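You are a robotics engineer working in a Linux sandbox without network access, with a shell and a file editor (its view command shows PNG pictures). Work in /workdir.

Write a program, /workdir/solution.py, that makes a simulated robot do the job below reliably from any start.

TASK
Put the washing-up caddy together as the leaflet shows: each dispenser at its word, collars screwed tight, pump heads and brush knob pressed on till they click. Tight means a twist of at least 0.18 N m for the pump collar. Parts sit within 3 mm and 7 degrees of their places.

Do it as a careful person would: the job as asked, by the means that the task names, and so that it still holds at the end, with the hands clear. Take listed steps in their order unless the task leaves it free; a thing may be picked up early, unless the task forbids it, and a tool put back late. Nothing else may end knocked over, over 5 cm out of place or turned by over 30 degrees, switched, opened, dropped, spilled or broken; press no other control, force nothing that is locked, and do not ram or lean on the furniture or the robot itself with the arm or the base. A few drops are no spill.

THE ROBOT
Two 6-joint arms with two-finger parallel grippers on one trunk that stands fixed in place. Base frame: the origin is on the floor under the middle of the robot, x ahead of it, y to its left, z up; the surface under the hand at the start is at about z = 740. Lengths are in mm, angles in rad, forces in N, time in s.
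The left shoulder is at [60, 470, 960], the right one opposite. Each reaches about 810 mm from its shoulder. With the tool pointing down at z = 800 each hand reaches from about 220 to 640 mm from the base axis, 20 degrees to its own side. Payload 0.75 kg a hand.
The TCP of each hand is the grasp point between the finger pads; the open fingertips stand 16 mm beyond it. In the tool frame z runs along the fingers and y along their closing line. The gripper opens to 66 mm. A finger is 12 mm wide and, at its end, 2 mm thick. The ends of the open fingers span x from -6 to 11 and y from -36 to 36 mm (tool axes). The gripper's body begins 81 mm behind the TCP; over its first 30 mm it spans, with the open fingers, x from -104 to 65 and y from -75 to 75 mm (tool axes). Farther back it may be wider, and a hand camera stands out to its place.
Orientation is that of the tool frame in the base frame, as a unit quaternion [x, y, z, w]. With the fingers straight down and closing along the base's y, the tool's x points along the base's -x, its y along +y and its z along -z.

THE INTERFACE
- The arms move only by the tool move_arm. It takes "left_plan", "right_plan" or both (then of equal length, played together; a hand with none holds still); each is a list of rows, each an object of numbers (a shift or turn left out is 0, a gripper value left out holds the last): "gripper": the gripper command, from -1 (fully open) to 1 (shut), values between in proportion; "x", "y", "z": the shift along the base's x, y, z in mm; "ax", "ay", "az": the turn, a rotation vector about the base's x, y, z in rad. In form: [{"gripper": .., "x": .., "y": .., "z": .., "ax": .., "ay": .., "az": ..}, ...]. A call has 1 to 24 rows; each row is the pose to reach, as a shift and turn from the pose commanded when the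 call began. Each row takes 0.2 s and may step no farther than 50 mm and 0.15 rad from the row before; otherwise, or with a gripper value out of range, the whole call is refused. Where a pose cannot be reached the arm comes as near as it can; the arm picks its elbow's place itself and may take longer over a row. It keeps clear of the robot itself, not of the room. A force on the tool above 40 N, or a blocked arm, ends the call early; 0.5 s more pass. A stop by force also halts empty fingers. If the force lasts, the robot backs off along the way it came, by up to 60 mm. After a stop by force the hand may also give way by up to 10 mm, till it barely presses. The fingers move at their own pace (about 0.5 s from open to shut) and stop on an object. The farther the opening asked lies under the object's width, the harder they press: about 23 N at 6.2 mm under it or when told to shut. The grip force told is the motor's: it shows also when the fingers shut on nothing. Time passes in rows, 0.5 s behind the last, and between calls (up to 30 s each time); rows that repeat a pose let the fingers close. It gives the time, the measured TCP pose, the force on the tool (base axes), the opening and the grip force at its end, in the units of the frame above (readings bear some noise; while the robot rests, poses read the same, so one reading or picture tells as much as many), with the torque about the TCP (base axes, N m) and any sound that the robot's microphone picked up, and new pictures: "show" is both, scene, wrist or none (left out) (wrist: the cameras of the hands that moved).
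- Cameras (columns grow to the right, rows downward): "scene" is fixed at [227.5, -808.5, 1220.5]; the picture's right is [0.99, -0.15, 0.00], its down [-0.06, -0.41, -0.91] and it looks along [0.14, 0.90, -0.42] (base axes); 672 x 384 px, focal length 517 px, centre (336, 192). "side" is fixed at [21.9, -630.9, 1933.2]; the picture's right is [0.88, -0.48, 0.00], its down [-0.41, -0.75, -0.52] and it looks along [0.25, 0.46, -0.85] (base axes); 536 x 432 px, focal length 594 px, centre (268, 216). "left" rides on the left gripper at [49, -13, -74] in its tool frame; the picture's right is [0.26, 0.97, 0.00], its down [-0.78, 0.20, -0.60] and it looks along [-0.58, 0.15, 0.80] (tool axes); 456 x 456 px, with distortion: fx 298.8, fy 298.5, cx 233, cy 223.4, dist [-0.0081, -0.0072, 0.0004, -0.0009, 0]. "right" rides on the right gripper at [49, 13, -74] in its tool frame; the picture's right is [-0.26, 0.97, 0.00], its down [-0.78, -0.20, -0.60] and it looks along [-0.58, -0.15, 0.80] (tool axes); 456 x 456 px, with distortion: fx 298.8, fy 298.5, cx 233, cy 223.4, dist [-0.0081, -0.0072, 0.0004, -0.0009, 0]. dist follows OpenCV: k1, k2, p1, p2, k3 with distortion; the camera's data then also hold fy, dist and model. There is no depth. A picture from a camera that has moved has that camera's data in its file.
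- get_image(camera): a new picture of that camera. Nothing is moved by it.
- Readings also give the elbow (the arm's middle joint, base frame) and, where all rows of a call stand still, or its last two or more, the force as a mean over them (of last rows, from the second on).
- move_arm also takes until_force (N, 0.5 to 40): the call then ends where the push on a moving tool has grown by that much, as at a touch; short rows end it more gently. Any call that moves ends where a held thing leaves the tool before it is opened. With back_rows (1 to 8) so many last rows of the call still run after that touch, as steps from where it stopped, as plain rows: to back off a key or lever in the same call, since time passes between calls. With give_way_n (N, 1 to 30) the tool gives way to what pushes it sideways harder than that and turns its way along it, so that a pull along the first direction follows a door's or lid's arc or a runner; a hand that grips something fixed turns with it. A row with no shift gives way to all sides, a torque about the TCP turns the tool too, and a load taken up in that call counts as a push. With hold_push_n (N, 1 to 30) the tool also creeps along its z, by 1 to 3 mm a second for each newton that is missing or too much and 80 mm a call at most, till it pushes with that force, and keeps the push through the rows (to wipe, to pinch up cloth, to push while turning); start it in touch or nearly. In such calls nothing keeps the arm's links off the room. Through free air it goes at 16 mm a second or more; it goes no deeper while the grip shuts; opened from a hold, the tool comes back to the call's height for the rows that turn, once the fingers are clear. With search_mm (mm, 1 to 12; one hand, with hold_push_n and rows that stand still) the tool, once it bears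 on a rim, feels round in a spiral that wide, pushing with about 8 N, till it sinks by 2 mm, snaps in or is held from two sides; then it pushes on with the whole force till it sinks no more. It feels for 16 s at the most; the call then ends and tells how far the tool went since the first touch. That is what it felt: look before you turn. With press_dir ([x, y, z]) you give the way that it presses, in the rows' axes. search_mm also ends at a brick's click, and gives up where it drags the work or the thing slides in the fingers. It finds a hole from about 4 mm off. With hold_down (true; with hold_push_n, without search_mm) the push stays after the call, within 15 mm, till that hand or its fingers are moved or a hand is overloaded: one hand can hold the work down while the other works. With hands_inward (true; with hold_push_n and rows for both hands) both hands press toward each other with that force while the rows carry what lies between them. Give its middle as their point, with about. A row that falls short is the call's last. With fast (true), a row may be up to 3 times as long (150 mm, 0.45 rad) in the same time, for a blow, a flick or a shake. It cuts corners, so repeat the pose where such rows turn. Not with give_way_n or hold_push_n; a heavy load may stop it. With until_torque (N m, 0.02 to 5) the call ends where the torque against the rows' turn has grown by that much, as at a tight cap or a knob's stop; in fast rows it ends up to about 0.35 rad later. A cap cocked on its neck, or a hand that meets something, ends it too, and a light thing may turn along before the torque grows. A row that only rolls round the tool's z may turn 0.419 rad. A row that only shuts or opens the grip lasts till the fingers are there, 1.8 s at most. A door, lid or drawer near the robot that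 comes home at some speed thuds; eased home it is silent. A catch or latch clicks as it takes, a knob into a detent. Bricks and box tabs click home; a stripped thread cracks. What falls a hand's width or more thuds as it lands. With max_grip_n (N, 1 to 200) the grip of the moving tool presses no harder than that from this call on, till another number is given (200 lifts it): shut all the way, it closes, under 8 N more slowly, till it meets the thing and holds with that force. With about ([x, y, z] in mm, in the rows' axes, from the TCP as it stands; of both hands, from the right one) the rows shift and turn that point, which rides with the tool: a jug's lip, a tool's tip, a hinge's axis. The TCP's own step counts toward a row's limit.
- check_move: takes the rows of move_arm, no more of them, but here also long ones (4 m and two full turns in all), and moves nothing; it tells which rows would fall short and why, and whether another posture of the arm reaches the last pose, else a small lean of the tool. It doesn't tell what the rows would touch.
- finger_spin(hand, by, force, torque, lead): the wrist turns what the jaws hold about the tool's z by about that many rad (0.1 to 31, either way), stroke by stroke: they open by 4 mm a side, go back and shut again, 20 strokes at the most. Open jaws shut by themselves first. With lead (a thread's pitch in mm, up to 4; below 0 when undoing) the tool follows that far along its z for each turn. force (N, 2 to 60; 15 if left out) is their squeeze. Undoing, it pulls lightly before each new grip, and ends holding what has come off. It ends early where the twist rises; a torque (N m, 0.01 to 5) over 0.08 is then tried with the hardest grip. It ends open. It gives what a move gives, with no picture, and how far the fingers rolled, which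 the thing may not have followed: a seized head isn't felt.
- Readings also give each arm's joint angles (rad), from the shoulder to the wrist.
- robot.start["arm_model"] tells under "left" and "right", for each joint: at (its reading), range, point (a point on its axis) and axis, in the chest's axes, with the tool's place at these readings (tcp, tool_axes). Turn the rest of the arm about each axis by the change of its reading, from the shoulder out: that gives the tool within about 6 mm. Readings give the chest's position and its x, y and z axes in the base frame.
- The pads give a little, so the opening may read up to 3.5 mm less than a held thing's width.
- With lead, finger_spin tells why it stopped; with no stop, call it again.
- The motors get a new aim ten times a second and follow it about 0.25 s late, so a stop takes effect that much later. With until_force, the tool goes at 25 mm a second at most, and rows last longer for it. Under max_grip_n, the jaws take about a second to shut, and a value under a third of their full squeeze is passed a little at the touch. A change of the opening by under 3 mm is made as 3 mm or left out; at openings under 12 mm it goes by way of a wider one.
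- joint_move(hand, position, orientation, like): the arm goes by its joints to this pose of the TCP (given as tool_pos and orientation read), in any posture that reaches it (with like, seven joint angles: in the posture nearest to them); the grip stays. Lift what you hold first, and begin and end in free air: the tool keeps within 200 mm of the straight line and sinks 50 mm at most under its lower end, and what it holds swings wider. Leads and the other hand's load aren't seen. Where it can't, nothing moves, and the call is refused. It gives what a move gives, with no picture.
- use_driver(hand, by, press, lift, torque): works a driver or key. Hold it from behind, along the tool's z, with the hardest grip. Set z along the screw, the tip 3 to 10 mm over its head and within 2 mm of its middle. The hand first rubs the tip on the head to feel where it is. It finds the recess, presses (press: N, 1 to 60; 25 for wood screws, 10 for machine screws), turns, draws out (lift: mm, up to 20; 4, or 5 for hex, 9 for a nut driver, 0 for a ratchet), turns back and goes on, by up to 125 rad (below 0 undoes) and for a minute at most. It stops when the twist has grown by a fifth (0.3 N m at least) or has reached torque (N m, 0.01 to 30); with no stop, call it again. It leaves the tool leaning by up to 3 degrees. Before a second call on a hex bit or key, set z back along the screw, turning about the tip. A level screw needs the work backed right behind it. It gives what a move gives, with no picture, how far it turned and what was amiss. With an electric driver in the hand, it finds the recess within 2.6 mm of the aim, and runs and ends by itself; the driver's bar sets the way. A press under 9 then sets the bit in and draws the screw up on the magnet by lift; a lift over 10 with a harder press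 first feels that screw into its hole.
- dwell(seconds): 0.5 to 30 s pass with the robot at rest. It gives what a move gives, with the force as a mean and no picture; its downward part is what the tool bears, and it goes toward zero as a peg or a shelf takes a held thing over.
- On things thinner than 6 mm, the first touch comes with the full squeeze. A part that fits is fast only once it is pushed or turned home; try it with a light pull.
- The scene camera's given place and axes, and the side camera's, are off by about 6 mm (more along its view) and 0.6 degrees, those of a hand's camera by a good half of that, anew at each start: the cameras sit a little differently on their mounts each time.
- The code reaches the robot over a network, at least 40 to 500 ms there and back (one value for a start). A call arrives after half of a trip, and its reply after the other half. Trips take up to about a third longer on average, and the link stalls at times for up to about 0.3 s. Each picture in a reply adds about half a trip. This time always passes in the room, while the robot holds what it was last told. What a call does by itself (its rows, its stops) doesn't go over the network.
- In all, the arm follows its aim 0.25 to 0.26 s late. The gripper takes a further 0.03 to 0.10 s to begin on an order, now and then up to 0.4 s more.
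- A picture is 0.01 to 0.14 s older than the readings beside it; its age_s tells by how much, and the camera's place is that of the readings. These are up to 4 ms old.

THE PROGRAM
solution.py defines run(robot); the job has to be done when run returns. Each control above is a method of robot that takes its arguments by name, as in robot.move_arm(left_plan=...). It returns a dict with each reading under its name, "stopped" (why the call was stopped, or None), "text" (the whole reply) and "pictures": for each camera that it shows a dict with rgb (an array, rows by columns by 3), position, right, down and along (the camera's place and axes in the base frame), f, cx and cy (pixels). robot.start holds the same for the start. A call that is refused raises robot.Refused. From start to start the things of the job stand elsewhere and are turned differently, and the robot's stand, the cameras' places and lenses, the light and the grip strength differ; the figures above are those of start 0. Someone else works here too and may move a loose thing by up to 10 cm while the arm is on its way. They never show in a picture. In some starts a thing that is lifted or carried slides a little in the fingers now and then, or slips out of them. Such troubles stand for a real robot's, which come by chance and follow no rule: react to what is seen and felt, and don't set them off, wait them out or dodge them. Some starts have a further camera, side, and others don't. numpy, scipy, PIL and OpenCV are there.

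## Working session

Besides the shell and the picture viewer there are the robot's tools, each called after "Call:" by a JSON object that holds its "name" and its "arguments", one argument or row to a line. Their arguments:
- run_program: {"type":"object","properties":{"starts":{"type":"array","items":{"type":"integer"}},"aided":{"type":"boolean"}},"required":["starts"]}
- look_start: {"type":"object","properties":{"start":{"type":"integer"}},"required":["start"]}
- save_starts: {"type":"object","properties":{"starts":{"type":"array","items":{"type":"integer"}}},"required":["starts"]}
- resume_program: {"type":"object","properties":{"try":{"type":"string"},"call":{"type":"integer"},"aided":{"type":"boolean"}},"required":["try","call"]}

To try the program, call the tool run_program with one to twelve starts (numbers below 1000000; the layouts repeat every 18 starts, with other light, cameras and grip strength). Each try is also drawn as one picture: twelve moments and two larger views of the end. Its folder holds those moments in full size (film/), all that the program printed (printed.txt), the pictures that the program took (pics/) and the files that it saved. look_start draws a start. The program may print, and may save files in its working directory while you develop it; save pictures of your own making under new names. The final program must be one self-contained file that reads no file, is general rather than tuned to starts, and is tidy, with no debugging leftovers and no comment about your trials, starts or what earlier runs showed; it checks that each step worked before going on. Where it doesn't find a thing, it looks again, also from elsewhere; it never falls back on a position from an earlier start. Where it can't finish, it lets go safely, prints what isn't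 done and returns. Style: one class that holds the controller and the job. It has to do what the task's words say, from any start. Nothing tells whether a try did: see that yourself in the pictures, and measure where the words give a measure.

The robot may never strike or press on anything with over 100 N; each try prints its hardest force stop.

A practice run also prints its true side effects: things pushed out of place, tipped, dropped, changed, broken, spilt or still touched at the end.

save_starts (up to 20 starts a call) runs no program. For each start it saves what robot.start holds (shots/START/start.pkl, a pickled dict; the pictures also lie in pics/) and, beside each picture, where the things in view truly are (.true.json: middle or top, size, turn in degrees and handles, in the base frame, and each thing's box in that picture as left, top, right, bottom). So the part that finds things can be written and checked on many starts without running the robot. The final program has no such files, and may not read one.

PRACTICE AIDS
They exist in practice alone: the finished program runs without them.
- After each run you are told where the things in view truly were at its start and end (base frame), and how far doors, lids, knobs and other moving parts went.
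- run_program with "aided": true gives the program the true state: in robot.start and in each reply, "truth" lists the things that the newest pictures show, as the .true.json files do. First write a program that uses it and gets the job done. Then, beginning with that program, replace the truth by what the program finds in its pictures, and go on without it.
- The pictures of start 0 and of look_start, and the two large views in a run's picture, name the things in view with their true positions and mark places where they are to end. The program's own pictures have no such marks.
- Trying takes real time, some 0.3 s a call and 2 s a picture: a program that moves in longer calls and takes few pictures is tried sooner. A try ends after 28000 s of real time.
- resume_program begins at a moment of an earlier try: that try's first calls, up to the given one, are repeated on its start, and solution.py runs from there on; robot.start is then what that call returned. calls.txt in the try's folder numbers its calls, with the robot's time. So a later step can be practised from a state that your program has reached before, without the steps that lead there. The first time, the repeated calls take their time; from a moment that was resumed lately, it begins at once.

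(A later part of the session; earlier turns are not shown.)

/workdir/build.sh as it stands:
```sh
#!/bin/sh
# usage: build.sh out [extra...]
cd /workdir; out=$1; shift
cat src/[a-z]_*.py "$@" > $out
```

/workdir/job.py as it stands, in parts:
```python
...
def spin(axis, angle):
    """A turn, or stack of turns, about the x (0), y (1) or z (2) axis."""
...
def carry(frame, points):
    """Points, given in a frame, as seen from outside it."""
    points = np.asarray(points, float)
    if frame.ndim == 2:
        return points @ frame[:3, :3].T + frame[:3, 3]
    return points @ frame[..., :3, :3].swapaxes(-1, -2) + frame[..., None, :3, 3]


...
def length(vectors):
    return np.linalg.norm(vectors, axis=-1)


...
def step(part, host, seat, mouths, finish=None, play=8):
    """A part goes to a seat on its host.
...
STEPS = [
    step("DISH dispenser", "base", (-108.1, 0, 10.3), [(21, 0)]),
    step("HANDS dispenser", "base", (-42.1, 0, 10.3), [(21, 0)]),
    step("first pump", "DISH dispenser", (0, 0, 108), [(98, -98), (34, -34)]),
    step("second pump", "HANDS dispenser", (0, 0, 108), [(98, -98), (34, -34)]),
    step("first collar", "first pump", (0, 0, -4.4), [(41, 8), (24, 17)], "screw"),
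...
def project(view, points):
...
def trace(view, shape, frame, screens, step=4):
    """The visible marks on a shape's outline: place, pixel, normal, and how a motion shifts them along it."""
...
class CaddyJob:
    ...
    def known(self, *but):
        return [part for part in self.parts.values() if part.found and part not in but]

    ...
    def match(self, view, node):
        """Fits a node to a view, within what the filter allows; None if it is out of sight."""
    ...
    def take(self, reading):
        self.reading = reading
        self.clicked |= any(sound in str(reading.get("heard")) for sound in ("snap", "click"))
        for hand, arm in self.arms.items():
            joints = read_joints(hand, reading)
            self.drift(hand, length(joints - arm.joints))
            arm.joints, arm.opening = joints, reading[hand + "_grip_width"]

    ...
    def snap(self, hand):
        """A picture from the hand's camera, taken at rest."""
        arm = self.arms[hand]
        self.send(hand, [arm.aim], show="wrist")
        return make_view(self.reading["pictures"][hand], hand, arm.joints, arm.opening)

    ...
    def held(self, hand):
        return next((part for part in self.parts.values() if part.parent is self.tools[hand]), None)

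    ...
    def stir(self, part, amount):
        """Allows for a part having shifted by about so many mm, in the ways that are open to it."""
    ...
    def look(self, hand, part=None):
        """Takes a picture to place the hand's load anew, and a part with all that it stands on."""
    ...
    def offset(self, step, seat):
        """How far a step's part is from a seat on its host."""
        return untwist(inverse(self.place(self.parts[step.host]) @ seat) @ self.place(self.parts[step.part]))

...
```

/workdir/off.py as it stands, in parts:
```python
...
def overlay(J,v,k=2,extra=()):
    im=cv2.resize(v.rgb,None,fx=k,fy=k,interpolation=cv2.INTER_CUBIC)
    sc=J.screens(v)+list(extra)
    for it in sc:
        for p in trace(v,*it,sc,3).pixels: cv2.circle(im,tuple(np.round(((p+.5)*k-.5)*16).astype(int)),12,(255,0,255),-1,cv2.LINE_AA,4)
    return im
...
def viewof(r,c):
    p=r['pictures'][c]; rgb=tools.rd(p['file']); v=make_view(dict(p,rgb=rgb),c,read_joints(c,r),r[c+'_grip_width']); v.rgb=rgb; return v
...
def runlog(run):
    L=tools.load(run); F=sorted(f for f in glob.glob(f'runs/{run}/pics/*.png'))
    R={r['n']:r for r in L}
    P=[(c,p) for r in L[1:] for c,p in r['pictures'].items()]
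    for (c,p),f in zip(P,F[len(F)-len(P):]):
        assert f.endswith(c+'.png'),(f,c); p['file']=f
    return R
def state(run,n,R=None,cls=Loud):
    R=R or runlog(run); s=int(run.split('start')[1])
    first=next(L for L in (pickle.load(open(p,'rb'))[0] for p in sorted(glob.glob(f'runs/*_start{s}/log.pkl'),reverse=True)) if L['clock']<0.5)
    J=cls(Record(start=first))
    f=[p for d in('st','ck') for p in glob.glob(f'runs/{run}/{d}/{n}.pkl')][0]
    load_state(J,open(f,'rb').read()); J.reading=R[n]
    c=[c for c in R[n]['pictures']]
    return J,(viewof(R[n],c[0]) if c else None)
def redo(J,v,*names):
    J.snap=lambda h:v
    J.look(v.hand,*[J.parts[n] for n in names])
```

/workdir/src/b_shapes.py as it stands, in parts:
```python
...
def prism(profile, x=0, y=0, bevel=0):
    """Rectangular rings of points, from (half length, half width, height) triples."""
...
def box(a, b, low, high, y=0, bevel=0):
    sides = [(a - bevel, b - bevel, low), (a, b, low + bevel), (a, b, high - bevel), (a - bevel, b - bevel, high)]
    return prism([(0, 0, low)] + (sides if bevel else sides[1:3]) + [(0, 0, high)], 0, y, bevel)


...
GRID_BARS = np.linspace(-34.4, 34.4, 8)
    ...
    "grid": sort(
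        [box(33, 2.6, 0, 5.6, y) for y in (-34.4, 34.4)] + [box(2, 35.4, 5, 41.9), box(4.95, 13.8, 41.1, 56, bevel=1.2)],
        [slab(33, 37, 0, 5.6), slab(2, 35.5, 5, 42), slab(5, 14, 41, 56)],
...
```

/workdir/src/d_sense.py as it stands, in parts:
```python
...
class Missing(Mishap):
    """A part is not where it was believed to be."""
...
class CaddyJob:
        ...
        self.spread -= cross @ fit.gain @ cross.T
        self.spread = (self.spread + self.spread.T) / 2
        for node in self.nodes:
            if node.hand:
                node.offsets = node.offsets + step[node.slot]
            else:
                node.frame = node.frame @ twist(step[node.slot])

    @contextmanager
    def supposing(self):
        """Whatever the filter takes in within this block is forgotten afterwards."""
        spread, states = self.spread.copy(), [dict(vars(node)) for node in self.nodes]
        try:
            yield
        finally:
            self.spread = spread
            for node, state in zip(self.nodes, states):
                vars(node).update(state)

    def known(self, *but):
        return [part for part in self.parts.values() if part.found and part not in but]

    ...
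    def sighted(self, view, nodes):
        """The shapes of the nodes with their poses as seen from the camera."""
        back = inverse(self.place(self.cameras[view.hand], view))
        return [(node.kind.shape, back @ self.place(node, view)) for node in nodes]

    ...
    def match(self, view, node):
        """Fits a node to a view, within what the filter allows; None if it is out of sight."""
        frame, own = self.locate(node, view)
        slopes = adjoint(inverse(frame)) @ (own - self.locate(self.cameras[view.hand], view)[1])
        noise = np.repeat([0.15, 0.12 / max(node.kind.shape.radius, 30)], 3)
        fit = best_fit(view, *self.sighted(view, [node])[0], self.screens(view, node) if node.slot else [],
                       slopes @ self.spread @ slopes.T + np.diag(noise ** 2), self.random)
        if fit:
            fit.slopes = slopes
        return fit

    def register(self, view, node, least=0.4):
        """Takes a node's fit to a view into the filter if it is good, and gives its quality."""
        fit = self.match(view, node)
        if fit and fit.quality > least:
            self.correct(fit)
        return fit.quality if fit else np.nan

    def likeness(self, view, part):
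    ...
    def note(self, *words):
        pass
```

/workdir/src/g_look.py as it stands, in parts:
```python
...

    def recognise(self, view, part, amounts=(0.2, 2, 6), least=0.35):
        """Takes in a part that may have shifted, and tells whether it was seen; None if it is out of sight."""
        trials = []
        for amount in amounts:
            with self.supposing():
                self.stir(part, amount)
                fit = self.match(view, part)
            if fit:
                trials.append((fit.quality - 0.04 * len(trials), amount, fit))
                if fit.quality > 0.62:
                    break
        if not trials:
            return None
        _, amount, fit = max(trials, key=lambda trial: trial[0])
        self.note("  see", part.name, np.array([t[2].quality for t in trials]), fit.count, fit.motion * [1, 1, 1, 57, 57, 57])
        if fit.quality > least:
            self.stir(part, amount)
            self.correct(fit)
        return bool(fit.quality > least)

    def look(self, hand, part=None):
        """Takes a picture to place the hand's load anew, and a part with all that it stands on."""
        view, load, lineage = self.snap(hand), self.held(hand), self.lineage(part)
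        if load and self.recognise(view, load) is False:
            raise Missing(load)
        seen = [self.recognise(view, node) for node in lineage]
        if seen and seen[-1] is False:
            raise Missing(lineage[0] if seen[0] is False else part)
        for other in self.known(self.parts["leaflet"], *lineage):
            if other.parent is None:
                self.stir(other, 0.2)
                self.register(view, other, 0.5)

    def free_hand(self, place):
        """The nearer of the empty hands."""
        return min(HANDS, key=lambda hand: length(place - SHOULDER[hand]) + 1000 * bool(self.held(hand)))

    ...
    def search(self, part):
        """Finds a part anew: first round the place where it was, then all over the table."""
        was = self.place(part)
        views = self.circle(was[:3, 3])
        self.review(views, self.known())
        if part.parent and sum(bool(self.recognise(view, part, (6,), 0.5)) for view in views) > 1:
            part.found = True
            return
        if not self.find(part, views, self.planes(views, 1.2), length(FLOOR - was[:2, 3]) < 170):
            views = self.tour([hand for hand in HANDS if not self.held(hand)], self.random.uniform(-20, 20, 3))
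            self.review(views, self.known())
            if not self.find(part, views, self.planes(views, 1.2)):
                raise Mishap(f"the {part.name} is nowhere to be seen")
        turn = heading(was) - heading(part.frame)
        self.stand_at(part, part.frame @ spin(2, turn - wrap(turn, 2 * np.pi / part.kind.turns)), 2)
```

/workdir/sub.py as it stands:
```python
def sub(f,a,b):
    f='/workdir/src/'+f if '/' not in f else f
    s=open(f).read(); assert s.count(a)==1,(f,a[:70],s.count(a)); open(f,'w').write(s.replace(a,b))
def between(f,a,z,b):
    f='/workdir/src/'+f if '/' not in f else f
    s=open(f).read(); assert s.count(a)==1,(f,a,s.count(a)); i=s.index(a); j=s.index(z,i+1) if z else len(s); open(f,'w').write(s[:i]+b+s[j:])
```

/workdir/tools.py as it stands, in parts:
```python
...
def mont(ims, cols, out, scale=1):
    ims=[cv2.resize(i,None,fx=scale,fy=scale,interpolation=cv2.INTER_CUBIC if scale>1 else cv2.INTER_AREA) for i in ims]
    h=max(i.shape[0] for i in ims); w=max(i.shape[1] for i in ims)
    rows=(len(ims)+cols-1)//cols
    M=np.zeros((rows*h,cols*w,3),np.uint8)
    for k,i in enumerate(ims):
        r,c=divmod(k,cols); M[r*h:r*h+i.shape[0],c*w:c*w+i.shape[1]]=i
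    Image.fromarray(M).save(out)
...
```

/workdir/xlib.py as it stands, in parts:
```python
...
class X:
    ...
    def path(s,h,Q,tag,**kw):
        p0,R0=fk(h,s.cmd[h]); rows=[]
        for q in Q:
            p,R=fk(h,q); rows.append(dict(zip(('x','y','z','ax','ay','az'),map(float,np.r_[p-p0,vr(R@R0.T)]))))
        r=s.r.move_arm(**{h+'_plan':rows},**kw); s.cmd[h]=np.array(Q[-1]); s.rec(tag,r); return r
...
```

```bash
cd /workdir && cat show.py fs.py t15.py off.py; sed -n '/plan grid/,$p' runs/026_start7/log.txt | grep -v "^  see base\|^ snap" | cut -c1-150 | head -90
```

```text
# usage: show.py RUN n1[:focus,focus] n2 ...   raw crop and overlay (state as it was after the look)
from off import *
run=sys.argv[1]; R=runlog(run); ims=[]; opts=dict(a.split('=') for a in sys.argv[2:] if '=' in a)
k=float(opts.get('k',2)); x0,y0,x1,y1=eval(opts.get('box','90,60,370,340')); raw=int(opts.get('raw',0))
for a in sys.argv[2:]:
    if '=' in a: continue
    n,_,f=a.partition(':'); J,v=state(run,int(n),R); print(n)
    try: redo(J,v,*[x for x in f.split(',') if x])
    except Mishap as e: print(e)
    sl=np.s_[int(y0*k):int(y1*k),int(x0*k):int(x1*k)]
    if raw: ims.append(cv2.resize(v.rgb,None,fx=k,fy=k,interpolation=cv2.INTER_CUBIC)[sl])
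    if raw<2: ims.append(overlay(J,v,k)[sl])
tools.mont(ims,int(opts.get('cols',3)),'v/a.png'); print('ok')
# generic refinement of a shape's dimensions over saved close-ups
from off import *
class Quiet(CaddyJob): pass
def gather(runs,kind,maxd=260,every=1,least=30):
    out=[]
    for run in runs:
        R=runlog(run)
        for n in sorted(int(os.path.basename(f)[:-4]) for f in glob.glob(f'runs/{run}/st/*.pkl'))[::every]:
            J,v=state(run,n,R,Quiet)
            if v is None: continue
            ps=[p for p in J.known() if p.kind is KINDS[kind] and length(J.sighted(v,[p])[0][1][:3,3])<maxd]
            if not ps: continue
            for p in [J.held(v.hand)]*bool(J.held(v.hand)): J.recognise(v,p)
            for p in ps:
                if J.recognise(v,p):
                    J.stir(p,1.5); f=J.match(v,p)
                    if f and f.count>=least and f.quality>0.4:
                        frame,own=J.locate(p,v); sl=adjoint(inverse(frame))@(own-J.locate(J.cameras[v.hand],v)[1])
                        out.append(Record(tag=(run,n,p.name),v=v,frame=J.sighted(v,[p])[0][1],screens=J.screens(v,p),spread=sl@J.spread@sl.T+np.diag([.02]*3+[1e-5]*3)))
    return out
def score(S,shape):
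    F=[fit_outline(s.v,shape,s.frame,s.screens,s.spread,np.zeros(6),[(2,1.5,1),(1,.7,.6)]) for s in S]
    return np.average([f.quality for f in F],weights=[np.sqrt(f.count)+1e-9 for f in F])
def refine(S,make,par,steps=(0.5,0.25,0.12),fixed=()):
    best=score(S,make(**par)); print(len(S),'views',best)
    for st in steps:
        for k in par:
            if k in fixed: continue
            for d in (st,-st):
                moved=False
                while True:
                    q=dict(par); q[k]+=d; s=score(S,make(**q))
                    if s>best+3e-4: best,par,moved=s,q,True
                    else: break
                if moved: break
        print(round(best,3),{k:round(v,2) for k,v in par.items()},flush=True)
    return par
from fs import *
if sys.argv[1]=='pump':
    S=gather(['016_start0','017_start0','018_start0','021_start0'],'pump',170,1,60)[::2]
    refine(S,lambda rt,lb,rb,rf,tf,rs,top,ch,rc:mesh([lathe([(0,-98),(rt,-98),(rt,-lb),(rb,-lb),(rb,0),(rf,0),(rf,tf),(rs,tf),(rs,top-ch),(rs-rc,top),(0,top)],sides=24)],40),
      dict(rt=2.5,lb=37,rb=7.7,rf=11.4,tf=3,rs=6,top=37,ch=1,rc=1),fixed=('top',))
else:
    S=gather(['015_start0','016_start0','017_start0'],'bottle',230,1,50)
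    refine(S,lambda h,bv,rn,ri,ch,a:mesh([box(a,a,0,h,bevel=bv),lathe([(rn,h),(rn,108-ch),(rn-ch,108),(ri,108),(ri,h+.1)])],40),dict(h=90.6,bv=3.1,rn=12,ri=8.8,ch=.5,a=25),fixed=('a',))
    refine(S,lambda h,bv,rn,ri,ch,a:mesh([box(a,a,0,h,bevel=bv),lathe([(rn,h),(rn,108-ch),(rn-ch,108),(ri,108),(ri,h+.1)])],62),dict(h=90.6,bv=3.1,rn=12,ri=8.8,ch=.5,a=25),fixed=('a',))
import numpy as np, cv2, os, time, importlib, sys, tools
os.system('./build.sh job.py')
from job import *
np.set_printoptions(suppress=True,linewidth=200,precision=2)
def setup(run,tags=('survey',),cls=None):
    L=tools.load(run)
    J=(cls or CaddyJob)(Record(start=L[0]))
    V=[]
    for r in L[1:]:
        for c,p in (r.get('pictures') or {}).items():
            if c in HANDS and (tags is None or r['tag'].startswith(tags)):
                v=make_view(p,c,read_joints(c,r),r[c+'_grip_width']); v.rgb=p['rgb']; v.tag=r['tag']; V.append(v)
    T={}
    for r in L:
        for t in r.get('truth') or []: T.setdefault((t['name'],tuple(t['centre'])),t)
    return J,V,list(T.values())
def overlay(J,v,k=2,extra=()):
    im=cv2.resize(v.rgb,None,fx=k,fy=k,interpolation=cv2.INTER_CUBIC)
    sc=J.screens(v)+list(extra)
    for it in sc:
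        for p in trace(v,*it,sc,3).pixels: cv2.circle(im,tuple(np.round(((p+.5)*k-.5)*16).astype(int)),12,(255,0,255),-1,cv2.LINE_AA,4)
    return im
KN={'caddy base':'base','dish soap dispenser':'bottle','hand soap dispenser':'bottle','soap pump':'pump','pump collar':'collar','pump head':'head','drain grid':'grid','pumice block':'bar','laundry soap bar':'bar','brush dish':'dish','brush head':'brush','brush knob':'knob','pump block':'block'}
def tframe(t):
    f=pose([*t['centre'][:2],TABLE],[0,0,np.radians(t['yaw'])])
    if t['name']=='pump head': f=f@pose([0,12,0])
    if t['name']=='soap pump': f=raised(f,t['foot_top_z'][1]-37-TABLE)
    return f
import glob
def replies(run):
    L=tools.load(run); F=[f for f in sorted(glob.glob(f'runs/{run}/pics/*.png')) if not os.path.basename(f).startswith('000')]
    k=0
    for r in L[1:]:
        for c,p in r['pictures'].items():
            assert F[k].endswith(c+'.png'),(F[k],c); p['file']=F[k]; k+=1
    return L
def viewof(r,c):
    p=r['pictures'][c]; rgb=tools.rd(p['file']); v=make_view(dict(p,rgb=rgb),c,read_joints(c,r),r[c+'_grip_width']); v.rgb=rgb; return v
def survey_views(run,cls=None):
    L=replies(run); J=(cls or CaddyJob)(Record(start=L[0]))
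    V=[viewof(r,c) for r in L[1:] for c in r['pictures']][:14]
    V=[V[i+k] for i in range(7) for k in (0,7)]
    T={}
    for r in L[:32]:
        for t in r.get('truth') or []: T.setdefault((t['name'],tuple(t['centre'])),t)
    return J,V,list(T.values())
def gauge(J,T):
    P=[];Q=[]
    for n,p in J.parts.items():
        ts=[tframe(t)[:3,3] for t in T if KN.get(t['name'])==PARTS[n][0]]
        if ts and p.found:
            x=J.place(p)[:3,3]; t=min(ts,key=lambda t:length(t-x))
            if length(t-x)<25: P.append(x[0]+1j*x[1]); Q.append(t[0]+1j*t[1])
    P,Q=np.array(P),np.array(Q); r=((Q-Q.mean())*np.conj(P-P.mean())).sum(); r/=abs(r); t=Q.mean()-r*P.mean()
    return pose([t.real,t.imag,0],[0,0,np.angle(r)])
LEAF={0:(664,-23,4),1:(626,111,0),10:(683,89,1),11:(667,-112,0),14:(721,122,3),16:(725,-6,-3),2:(635,10,-1),3:(678,-74,0),4:(638,22,3),5:(632,-85,-2),6:(680,-103,0),8:(680,-34,2),9:(687,17,0),7:(652,20,0),12:(682,10,0),17:(680,160,3),13:(670,0,0),15:(670,0,0)}
TN={'caddy base':['base'],'dish soap dispenser':['DISH dispenser'],'hand soap dispenser':['HANDS dispenser'],'soap pump':['first pump','second pump'],'pump collar':['first collar','second collar'],'pump head':['first head','second head'],'drain grid':['grid'],'pumice block':['pumice'],'laundry soap bar':['soap'],'brush dish':['dish'],'brush head':['brush'],'brush knob':['knob'],'pump block':['pump block']}
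def ideal(s,cls=None):
    J=(cls or CaddyJob)(Record(start=tools.start(s)))
    T=tools.truth(s)
    for f in glob.glob(f'runs/011_start{s}/log.pkl'):
        T=T+[t for r in pickle.load(open(f,'rb')) for t in r.get('truth') or []]
    seen=[]
    for t in T:
        if (t['name'],t['centre']) in seen: continue
        seen.append((t['name'],t['centre']))
        for n in TN.get(t['name'],[]):
            if not J.parts[n].found: J.parts[n].frame=tframe(t); J.parts[n].found=True; break
    x,y,a=LEAF[s]; J.stand_at(J.parts['leaflet'],pose([x,y,740],[0,0,np.radians(a)]),1)
    J.outline_work_area()
    return J
import pickle
import pickle, zlib
def load_state(J, blob):
    nodes, rest, n = pickle.loads(zlib.decompress(blob))
    for node, d in zip(J.nodes, nodes):
        vars(node).update(d); node.parent = J.nodes[d['parent']] if d['parent'] is not None else None
    vars(J).update(rest)
class Loud(CaddyJob):
    def note(self,*w): print(*w)
def runlog(run):
    L=tools.load(run); F=sorted(f for f in glob.glob(f'runs/{run}/pics/*.png'))
    R={r['n']:r for r in L}
    P=[(c,p) for r in L[1:] for c,p in r['pictures'].items()]
    for (c,p),f in zip(P,F[len(F)-len(P):]):
        assert f.endswith(c+'.png'),(f,c); p['file']=f
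    return R
def state(run,n,R=None,cls=Loud):
    R=R or runlog(run); s=int(run.split('start')[1])
    first=next(L for L in (pickle.load(open(p,'rb'))[0] for p in sorted(glob.glob(f'runs/*_start{s}/log.pkl'),reverse=True)) if L['clock']<0.5)
    J=cls(Record(start=first))
    f=[p for d in('st','ck') for p in glob.glob(f'runs/{run}/{d}/{n}.pkl')][0]
    load_state(J,open(f,'rb').read()); J.reading=R[n]
    c=[c for c in R[n]['pictures']]
    return J,(viewof(R[n],c[0]) if c else None)
def redo(J,v,*names):
    J.snap=lambda h:v
    J.look(v.hand,*[J.parts[n] for n in names])
plan grid left 2.7 tilt -5 slant [0. 0. 0.] spot [280.  40.] taker None
  see grid [0.76] 205 [-1.05  0.36  0.87 -0.2   0.1  -0.28]
  see grid [0.75] 265 [-0.23  0.35  0.53 -0.06  0.09 -0.  ]
  grasp miss [ 2.06 -1.05 -1.64 -0.01 -0.35 -0.14]
  width 8.8 10 32.9
  see grid [0.74] 213 [-0.3   0.29 -0.61  0.33  0.15  0.07]
  see grid [0.75] 213 [-0.02  0.01 -0.05  0.04  0.02  0.02]
  down [-0.07  1.64  0.52  0.12  0.03  0.15]
  see grid [0.75] 249 [ 0.12  0.12  1.33 -0.15  0.12  0.02]
plan grid right 1.5 tilt 10 slant [0. 0. 0.] spot None taker None
  see grid [0.56 0.57 0.57] 225 [-1.22  0.39  1.09 -0.08  0.19  0.23]
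  see grid [0.63] 281 [-0.11 -0.23  0.37 -0.17 -0.29  0.07]
  grasp miss [ 1.52 -0.32 -0.28 -0.02  0.18  0.06]
  width 26.8 27.6 32.3
  see grid [0.59 0.6  0.59] 258 [-0.28  0.08  0.21 -0.27 -0.3   0.23]
  easiest 1.4534288026518976
  see grid [0.58 0.57 0.57] 260 [ 0.   -0.15  0.41 -0.23 -0.29 -0.24]
  see grid [0.58 0.57 0.58] 260 [ 0.04 -0.    0.23 -0.04 -0.28 -0.21]
  off [-2.61  0.18 -0.69  0.15  0.23 -0.03]
  see grid [0.61 0.59 0.6 ] 263 [-0.08  0.01  0.11 -0.07 -0.05 -0.11]
  off [ 1.61  0.22  1.89 -0.04 -0.03 -0.6 ]
  entered 0 0 [ 1.37 -1.44  0.13 -0.24  0.24 -0.39]
  entered 0 3 [ 1.45 -1.32  0.01 -0.16  0.28 -0.34]
  see grid [0.57 0.57 0.57] 262 [ 0.03  0.08  0.11 -0.01 -0.14 -0.05]
  off [ 1.69 -1.23 -2.64 -0.02 -0.05  0.25]
  see grid [0.58 0.58 0.58] 261 [-0.03  0.03 -0.01 -0.02  0.05 -0.  ]
  off [ 0.94 -0.8   3.4  -0.2  -0.21  0.36]
  see grid [0.59 0.6  0.59] 261 [-0.02  0.05  0.05  0.    0.   -0.01]
  off [ 0.22 -0.64  1.16 -0.1  -0.11 -0.13]
  entered 1 0 [ 0.76 -0.17 -0.41  0.21 -0.12 -0.66]
  entered 1 3 [ 0.8  -0.07 -0.42  0.25  0.03 -0.55]
  see grid [0.61 0.6  0.6 ] 263 [ 0.02  0.01 -0.03 -0.04 -0.06 -0.04]
  off [-2.21  1.64 -0.64  0.18  0.29  0.26]
  see grid [0.59 0.61 0.61] 262 [-0.01  0.04 -0.01  0.02  0.04  0.04]
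  off [ 1.48 -1.23  3.53 -0.14 -0.19  0.1 ]
  see grid [0.59 0.6  0.6 ] 261 [ 0.04  0.04  0.02  0.01 -0.07 -0.01]
  off [-1.61 -0.04 -1.29 -0.06  0.24 -0.44]
  entered 2 0 [ 0.07 -0.1  -0.72 -0.04 -0.09 -0.48]
  entered 2 3 [ 0.16 -0.09 -0.77  0.2   0.09 -0.44]
  see grid [0.6 0.6 0.6] 262 [ 0.06  0.01  0.   -0.03 -0.07 -0.02]
  off [-2.16  2.28 -2.14  0.22  0.13 -0.17]
  see grid [0.59 0.6  0.6 ] 262 [-0.01  0.05  0.01  0.04 -0.01  0.01]
  off [ 0.4  -0.32 -0.48 -0.03 -0.11 -0.25]
  entered 3 0 [ 3.44 -1.58  1.3  -0.3  -0.82 -0.4 ]
  entered 3 3 [ 3.06 -2.09  0.55 -0.36 -0.87 -0.5 ]
  see grid [0.58 0.59 0.57] 260 [ 0.64  0.04 -0.    0.05 -0.68 -0.07]
  off [ 1.15  0.07  1.16 -0.12 -0.83  0.45]
  entered 4 0 [-1.73 -0.28 -0.56  0.4  -0.38  0.17]
  entered 4 3 [-1.67 -0.34 -0.89  0.28 -0.25  0.01]
  see grid [0.6  0.61 0.61] 259 [ 0.19  0.02  0.03  0.02 -0.24 -0.04]
  off [-0.14  0.48  0.87  0.17 -0.23 -0.1 ]
  entered 5 0 [-0.42 -1.93  0.65 -0.21 -0.05 -0.13]
  entered 5 3 [-0.36 -1.97  0.49 -0.2  -0.04 -0.22]
  see grid [0.59 0.61 0.61] 259 [ 0.05  0.01  0.03 -0.03 -0.12 -0.03]
  off [-0.19  0.68 -1.26 -0.03  0.06  0.19]
  entered 6 0 [-0.64 -1.51  0.05  0.02  0.13 -0.02]
  entered 6 3 [-0.87 -1.   -0.96 -0.11 -0.02 -0.06]
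  see grid [0.59 0.6  0.61] 258 [ 0.52 -0.15  0.09 -0.1  -0.58  0.  ]
  off [ 0.43 -0.31  0.05 -0.03 -0.57 -0.17]
  entered 7 0 [-2.01  0.49 -0.93  0.23  0.12 -0.22]
  entered 7 3 [-1.85  0.44 -1.21  0.22  0.11 -0.22]
MISHAP the grid does not go in
  easiest 12.02777679266172
  see grid [0.6  0.62 0.61] 260 [ 0.15 -0.04 -0.21  0.06 -0.13 -0.11]
  see grid [0.61 0.6  0.6 ] 260 [ 0.01 -0.11  0.04 -0.07 -0.06  0.07]
  off [ 0.26  0.92  5.65 -0.22 -0.1   0.11]
  see grid [0.59 0.59 0.58] 259 [ 0.   -0.04  0.03 -0.03 -0.04 -0.02]
  off [ 0.89  0.07  2.3  -0.05 -0.14 -0.21]
  entered 0 0 [ 1.61 -1.04  2.07 -0.21 -0.3  -0.05]
  entered 0 3 [ 2.19 -1.64  1.52 -0.28 -0.31 -0.03]
  see grid [0.59 0.61 0.56] 261 [ 0.56 -0.05  0.09 -0.04 -0.65 -0.01]
  off [-0.1   0.3  -1.88  0.04 -0.4   0.09]
  entered 1 0 [ 1.94 -0.86  1.48 -0.14 -0.83  0.02]
  entered 1 3 [ 2.29 -1.07  1.41 -0.09 -0.78  0.08]
  see grid [0.6  0.61 0.61] 261 [ 0.14 -0.02  0.03 -0.02 -0.17 -0.01]
  off [ 0.42 -1.85  0.79 -0.29 -0.26  0.1 ]
  entered 2 0 [-0.87 -0.61 -0.08  0.21 -0.13 -0.11]
  entered 2 3 [-0.71 -0.35 -0.17  0.22  0.   -0.38]
  see grid [0.61 0.61 0.61] 263 [ 0.04 -0.01 -0.05 -0.03 -0.08 -0.02]
  off [ 1.66 -0.38  3.47 -0.17 -0.28  0.12]
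  see grid [0.6  0.6  0.59] 263 [ 0.05 -0.   -0.01 -0.01 -0.09 -0.01]
  off [ 1.1  -1.01  1.89 -0.39 -0.25  0.1 ]
  entered 3 0 [ 3.62 -2.07  1.41 -0.47 -0.71  0.15]
  entered 3 3 [ 3.57 -2.29  0.95 -0.52 -0.82  0.11]
  see grid [0.59 0.59 0.59] 263 [ 0.44  0.04  0.06  0.04 -0.52  0.03]
  off [ 3.3  -2.02  2.77 -0.32 -1.1  -0.2 ]
  see grid [0.59 0.59 0.59] 264 [ 0.13  0.02  0.02  0.02 -0.17 -0.04]
  off [-1.52 -0.38  1.25  0.04 -0.04 -0.14]
  entered 4 0 [-2.65  1.14 -5.19  0.86  0.23 -0.11]
  seated [-1.86 -0.26  2.9   0.1  -0.08 -0.13]
```

```bash
cd /workdir && export OMP_NUM_THREADS=1 OPENBLAS_NUM_THREADS=1 && rm -f v/a.png && python show.py 026_start7 "378:grid" "392:grid" "404:base" raw=1 k=2 box=60,40,420,360 cols=2 | tail -3
```

```text
  see grid [0.61 0.6  0.6 ] 263 [-0.08  0.01  0.11 -0.07 -0.05 -0.11]
  see base [0.45 0.47 0.47] 112 [-0.05  0.15 -0.19  0.03 -0.01  0.04]
ok
```

View /workdir/v/a.png

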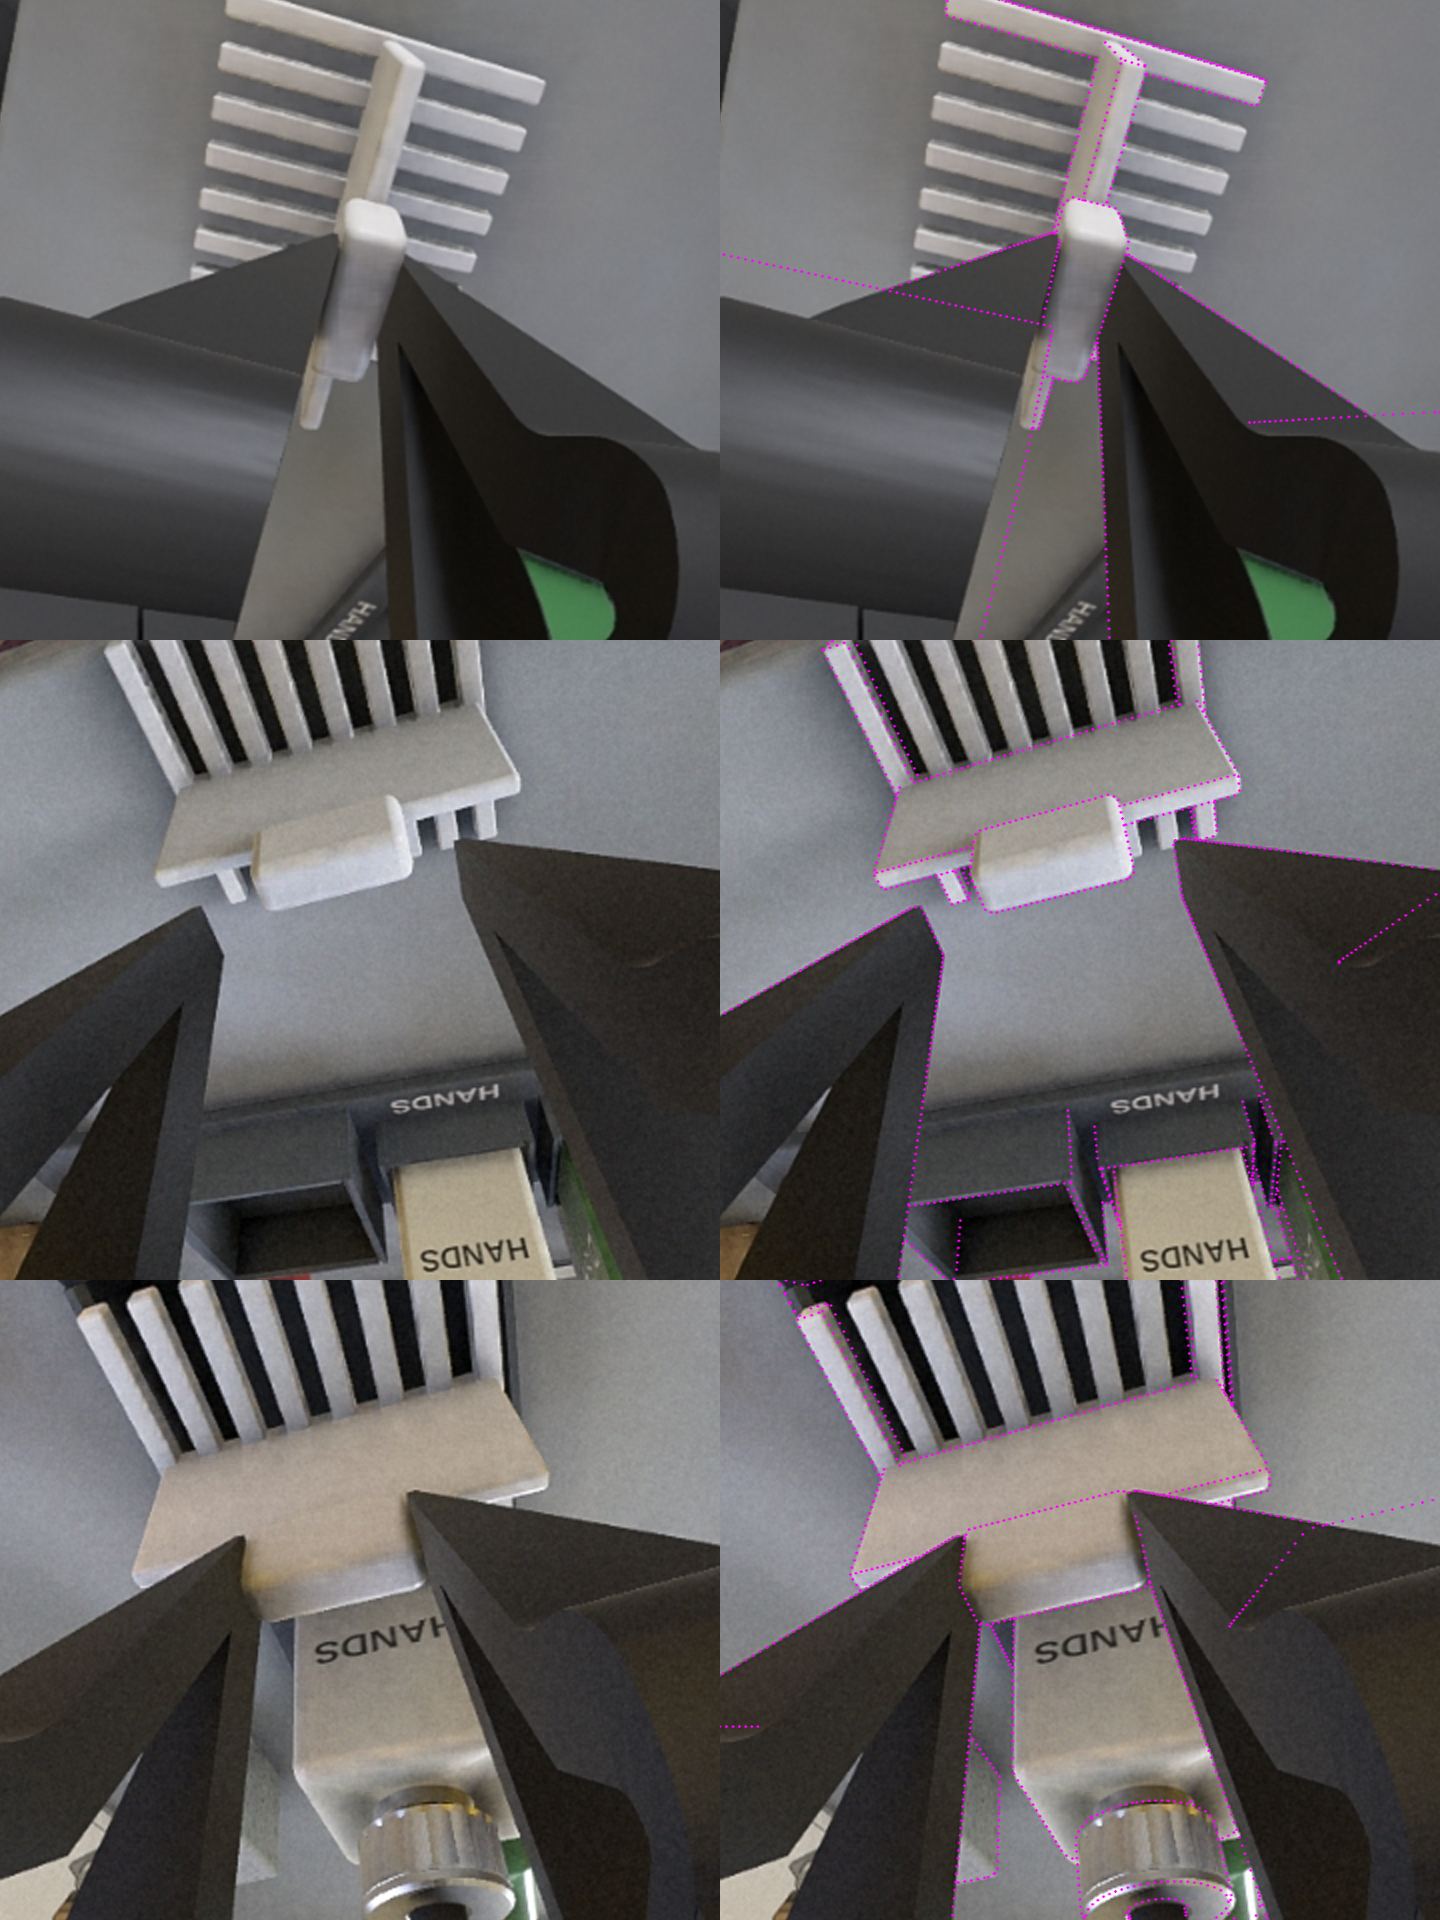

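```bash
cd /workdir && export OMP_NUM_THREADS=1 OPENBLAS_NUM_THREADS=1 && sed -n '/seated \[-1.86/,$p' runs/026_start7/log.txt | head -14; cat > t19.py <<'E'
from off import *
run='026_start7'; R=runlog(run)
J,v=state(run,397,R,CaddyJob); step=STEPS[8]; base=J.parts['base']; g=J.parts['grid']
redo(J,v); J.stir(base,1)
for n in range(398,541):
    r=R[n]; J.take(r)
    if r['pictures']:
        v=viewof(r,'right'); J.snap=lambda h:v
        if J.arms['right'].opening>30: break
        J.look('right',base)
        f=J.match(v,g); fb=J.match(v,base)
        o=J.offset(step,step.seat); o=J.offset(step,step.seat@spin(2,np.pi)) if abs(o[5])>2 else o
        if n<412 or n>525: print(n,o*[1,1,1,57,57,57],round(f.quality,2),fb and (round(fb.quality,2),fb.count))
E
python t19.py
```

```text
  seated [-1.86 -0.26  2.9   0.1  -0.08 -0.13]
 snap 511 right
  see grid [0.64] 236 [ 0.08 -0.03 -0.23  0.01 -0.09  0.05]
  see base [0.62] 318 [ 0.12  0.39 -0.15 -0.05 -0.16 -0.06]
  seen [-1.74  0.09  2.78  0.09 -0.27 -0.04]
 snap 514 right
  see base [0.7] 335 [-0.01 -0.29 -0.29 -0.06 -0.14  0.03]
  see grid [0.66] 269 [ 1.44 -0.07 -0.94  0.42 -1.15  0.02]
  in place? [ 3.18 -0.15  1.84  0.3  -0.88 -0.01]
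plan grid right 2.7 tilt -5 slant [0. 0. 0.] spot None taker None
 snap 518 right
  see base [0.48 0.53 0.55] 497 [ 2.79 -1.99  0.37  0.22 -0.37  0.28]
  see grid [0.64] 217 [-4.05  1.44 -1.68 -0.69  1.06 -0.31]
 snap 520 right
400 [-1.55  0.36 62.61 -0.5  -0.3  -0.5 ] 0.57 (np.float64(0.5), 89)
402 [-2.83  0.22 35.27  0.1   0.23  0.07] 0.58 (np.float64(0.68), 146)
404 [ 1.46  0.25 37.86 -0.09 -0.03 -0.53] 0.6 (np.float64(0.5), 111)
411 [ 1.63 -1.19 33.3  -0.08 -0.06  0.31] 0.57 (np.float64(0.46), 125)
```

```bash
cd /workdir && export OMP_NUM_THREADS=1 OPENBLAS_NUM_THREADS=1 && sed -i 's/if n<412 or n>525/if n<420 or n>500/' t19.py && python - <<'E'
from sub import *
sub('src/b_shapes.py','''        [box(33, 2.6, 0, 5.6, y) for y in (-34.4, 34.4)] + [box(2, 35.4, 5, 41.9), box(4.95, 13.8, 41.1, 56, bevel=1.2)],''',
'''        [box(33, 2.6, 0, 5.6, y) for y in GRID_BARS]
        + [prism([(33, 37, 0), (0, 0, 0)]), box(2, 35.4, 5, 41.9), box(4.95, 13.8, 41.1, 56, bevel=1.2)],''')
E
python t19.py; python - <<'E'
from sub import *
sub('src/g_look.py','''        for other in self.known(self.parts["leaflet"], *lineage):
            if other.parent is None:
''','''        for other in self.known(self.parts["leaflet"], *lineage):
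            if other.parent is None or other.rest is not None:
''')
E
time python t19.py
```

```text
Traceback (most recent call last):
  File "/workdir/t19.py", line 10, in <module>
    J.look('right',base)
    ~~~~~~^^^^^^^^^^^^^^
  File "/workdir/job.py", line 1360, in look
    raise Missing(lineage[0] if seen[0] is False else part)
job.Missing: the base is not where it was
Traceback (most recent call last):
  File "/workdir/t19.py", line 10, in <module>
    J.look('right',base)
    ~~~~~~^^^^^^^^^^^^^^
  File "/workdir/job.py", line 1360, in look
    raise Missing(lineage[0] if seen[0] is False else part)
job.Missing: the base is not where it was

real	0m1.394s
user	0m1.228s
sys	0m0.166s
```

```bash
cd /workdir && export OMP_NUM_THREADS=1 OPENBLAS_NUM_THREADS=1 && grep -n "register(" src/*.py && python - <<'E'
from sub import *
between('src/d_sense.py','''    @contextmanager
    def supposing(self):''','''    def known(self''','''    def belief(self):
        return self.spread.copy(), [dict(vars(node)) for node in self.nodes]

    def adopt(self, belief):
        self.spread, states = belief
        for node, state in zip(self.nodes, states):
            vars(node).update(state)

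    @contextmanager
    def supposing(self):
        """Whatever the filter takes in within this block is forgotten afterwards."""
        belief = self.belief()
        try:
            yield
        finally:
            self.adopt(belief)

''')
sub('src/d_sense.py','''"""Takes a node's fit to a view into the filter if it is good, and gives its quality."""''','''"""Takes a node's fit to a view into the filter if it is good, and gives the fit."""''')
sub('src/d_sense.py','''        return fit.quality if fit else np.nan
''','''        return fit
''')
between('src/g_look.py','    def recognise(self','    def free_hand','''    def riders(self, part):
        """What rests on a part, and what rests on that."""
        return [other for other in self.known(part) if part in self.lineage(other) and other.rest is not None]

    def recognise(self, view, part, riders=(), amounts=(0.2, 2, 6), least=0.35):
        """Takes in a part that may have shifted with its riders; tells whether it was seen, None if out of sight."""
        screens, trials = self.screens(view), []
        family = sorted([part, *riders], key=lambda node: -len(trace(view, *self.sighted(view, [node])[0], screens).local))
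        for amount in amounts:
            with self.supposing():
                self.stir(part, amount)
                fits = [fit for fit in (self.register(view, node, least) for node in family) if fit]
                if fits:
                    quality = np.average([fit.quality for fit in fits], weights=[fit.count + 1 for fit in fits])
                    trials.append((quality - 0.04 * len(trials), quality, self.belief(), fits))
                    if quality > 0.6:
                        break
        if not trials:
            return None
        _, quality, belief, fits = max(trials, key=lambda trial: trial[0])
        self.note("  see", part.name, np.array([t[1] for t in trials]), [fit.count for fit in fits], fits[0].motion * [1, 1, 1, 57, 57, 57])
        if quality > least:
            self.adopt(belief)
        return bool(quality > least)

    def look(self, hand, part=None):
        """Takes a picture to place the hand's load anew, and a part with all that it stands on."""
        view, load, lineage = self.snap(hand), self.held(hand), self.lineage(part)
        others = [other for other in self.known(self.parts["leaflet"], *lineage)
                  if other.parent is None or other.rest is not None]
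        riders = [other for other in others if self.lineage(other)[0] in lineage]
        for other in others:
            self.stir(other, 0.2)
        if load and self.recognise(view, load) is False:
            raise Missing(load)
        seen = [self.recognise(view, node, riders if node is lineage[0] else ()) for node in lineage]
        if seen and seen[-1] is False:
            raise Missing(lineage[0] if seen[0] is False else part)
        for other in others:
            if other not in riders:
                self.register(view, other, 0.5)

''')
sub('src/g_look.py','self.recognise(view, part, (6,), 0.5)','self.recognise(view, part, (), (6,), 0.5)')
E
sed -i 's/J,v=state(run,397,R,CaddyJob)/J,v=state(run,397,R,Loud if len(sys.argv)>1 else CaddyJob)/' t19.py; time python t19.py; python - <<'E'
import tools,numpy as np
L=tools.load('026_start7')
for r in L[::-1]:
    T={t['name']:t for t in r.get('truth') or []}
    if 'drain grid' in T and 'caddy base' in T:
        b,g=T['caddy base'],T['drain grid']; a=np.radians(b['yaw']); d=np.array(g['centre'][:2])-b['centre'][:2]
        print(r['n'],d@[np.cos(a),np.sin(a)],d@[-np.sin(a),np.cos(a)],g,b); break
E
```

```text
src/d_sense.py:179:    def register(self, view, node, least=0.4):
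src/d_sense.py:206:                self.register(view, part)
src/d_sense.py:268:                self.register(view, self.fingers(view), 0.5)
src/g_look.py:52:                self.register(view, other, 0.5)
400 [-1.62  0.08 63.07 -0.55 -0.22 -0.43] 0.66 (np.float64(0.3), 53)
402 [-3.06  0.17 35.28 -0.01  0.51  0.01] 0.65 (np.float64(0.75), 102)
404 [ 1.29  0.23 37.8  -0.19  0.25 -0.55] 0.66 (np.float64(0.51), 112)
411 [ 1.42 -1.2  33.2  -0.2   0.26  0.32] 0.67 (np.float64(0.48), 129)
415 [ 0.71 -0.77 39.4  -0.35  0.08  0.43] 0.66 (np.float64(0.45), 111)
417 [-0.03 -0.62 37.13 -0.25  0.2  -0.12] 0.67 (np.float64(0.45), 123)
501 [ 5.08 -2.08 38.72 -0.31 -0.71 -0.38] 0.66 (np.float64(0.67), 117)
505 [ 0.66 -0.43 37.29  0.12  0.28 -0.38] 0.65 (np.float64(0.44), 137)
511 [ 0.24  0.12  2.85  0.19 -0.12 -0.38] 0.69 (np.float64(0.48), 321)
702 33.00711060314388 0.728457021262573 {'name': 'drain grid', 'centre': [464.0, -33.0, 778.0], 'size': [66.0, 74.0, 56.0], 'yaw': 87.0, 'tilt': 0, 'foot_top_z': [750.0, 806.0]} {'name': 'caddy base', 'centre': [465.0, 0.0, 760.0], 'size': [280.0, 92.0, 40.0], 'yaw': -93.0, 'tilt': 0, 'foot_top_z': [740.0, 780.0]}
real	0m5.450s
user	0m5.280s
sys	0m0.162s
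```

```bash
cd /workdir && export OMP_NUM_THREADS=1 OPENBLAS_NUM_THREADS=1 && cat > t20.py <<'E'
from off import *
out=[]
for run in ['025_start0','025_start1','025_start5','025_start7','026_start7']:
    R=runlog(run)
    for n in sorted(int(os.path.basename(f)[:-4]) for f in glob.glob(f'runs/{run}/st/*.pkl')):
        J,v=state(run,n,R,CaddyJob)
        if v is None or not J.parts['base'].found: continue
        b=J.parts['base']; shape,fr=J.sighted(v,[b])[0]
        m=trace(v,shape,fr,J.screens(v),4)
        k=((m.local[:,0]>-6)&(m.local[:,0]<74)&(m.local[:,2]>36)).sum()
        c=carry(fr,[33,0,40])
        out.append((k,run,n,round(length(c)),project(v,c).round()))
for o in sorted(out,key=lambda o:-o[0])[:25]: print(o)
E
python t20.py
```

```text
(np.int64(292), '026_start7', 518, 166, array([228., 114.]))
(np.int64(284), '026_start7', 520, 133, array([224., 138.]))
(np.int64(284), '026_start7', 541, 113, array([227., 158.]))
(np.int64(269), '026_start7', 544, 137, array([225., 141.]))
(np.int64(257), '026_start7', 527, 135, array([227., 138.]))
(np.int64(223), '026_start7', 514, 132, array([226., 130.]))
(np.int64(218), '026_start7', 511, 115, array([228., 152.]))
(np.int64(198), '026_start7', 532, 144, array([231., 129.]))
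(np.int64(189), '026_start7', 535, 148, array([230., 129.]))
(np.int64(151), '025_start5', 367, 257, array([129., 131.]))
(np.int64(151), '026_start7', 479, 142, array([223., 113.]))
(np.int64(150), '025_start0', 468, 269, array([120.,  93.]))
(np.int64(147), '026_start7', 429, 142, array([223., 110.]))
(np.int64(146), '026_start7', 455, 142, array([221., 110.]))
(np.int64(142), '025_start0', 458, 274, array([116.,  85.]))
(np.int64(142), '025_start0', 463, 274, array([120.,  84.]))
(np.int64(142), '026_start7', 423, 143, array([220., 111.]))
(np.int64(141), '026_start7', 436, 141, array([218., 110.]))
(np.int64(135), '025_start7', 406, 253, array([109.,  72.]))
(np.int64(128), '025_start5', 137, 335, array([286.,  59.]))
(np.int64(127), '025_start7', 412, 257, array([111.,  64.]))
(np.int64(125), '025_start7', 401, 262, array([114.,  61.]))
(np.int64(123), '026_start7', 448, 144, array([222., 107.]))
(np.int64(123), '026_start7', 530, 169, array([229., 115.]))
(np.int64(121), '026_start7', 505, 145, array([224., 115.]))
```

```bash
cd /workdir && export OMP_NUM_THREADS=1 OPENBLAS_NUM_THREADS=1 && rm -f v/a.png && python - <<'E'
from off import *
ims=[]
for run,n,box,f in [('026_start7',520,(110,20,350,260),'grid'),('026_start7',392,(120,250,360,456),'grid'),('025_start5',367,(30,40,230,240),'base')]:
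    J,v=state(run,n,None,CaddyJob)
    try: redo(J,v,f)
    except Mishap as e: print(e)
    x0,y0,x1,y1=box; k=720/(x1-x0); sl=np.s_[int(y0*k):int(y0*k)+600,int(x0*k):int(x0*k)+720]
    g=(255*(v.rgb/255.)**0.6).astype(np.uint8); v.rgb=g
    ims+= [cv2.resize(g,None,fx=k,fy=k,interpolation=cv2.INTER_CUBIC)[sl],overlay(J,v,k)[sl]]
tools.mont(ims,2,'v/a.png'); print('ok')
E
```

```text
ok
```

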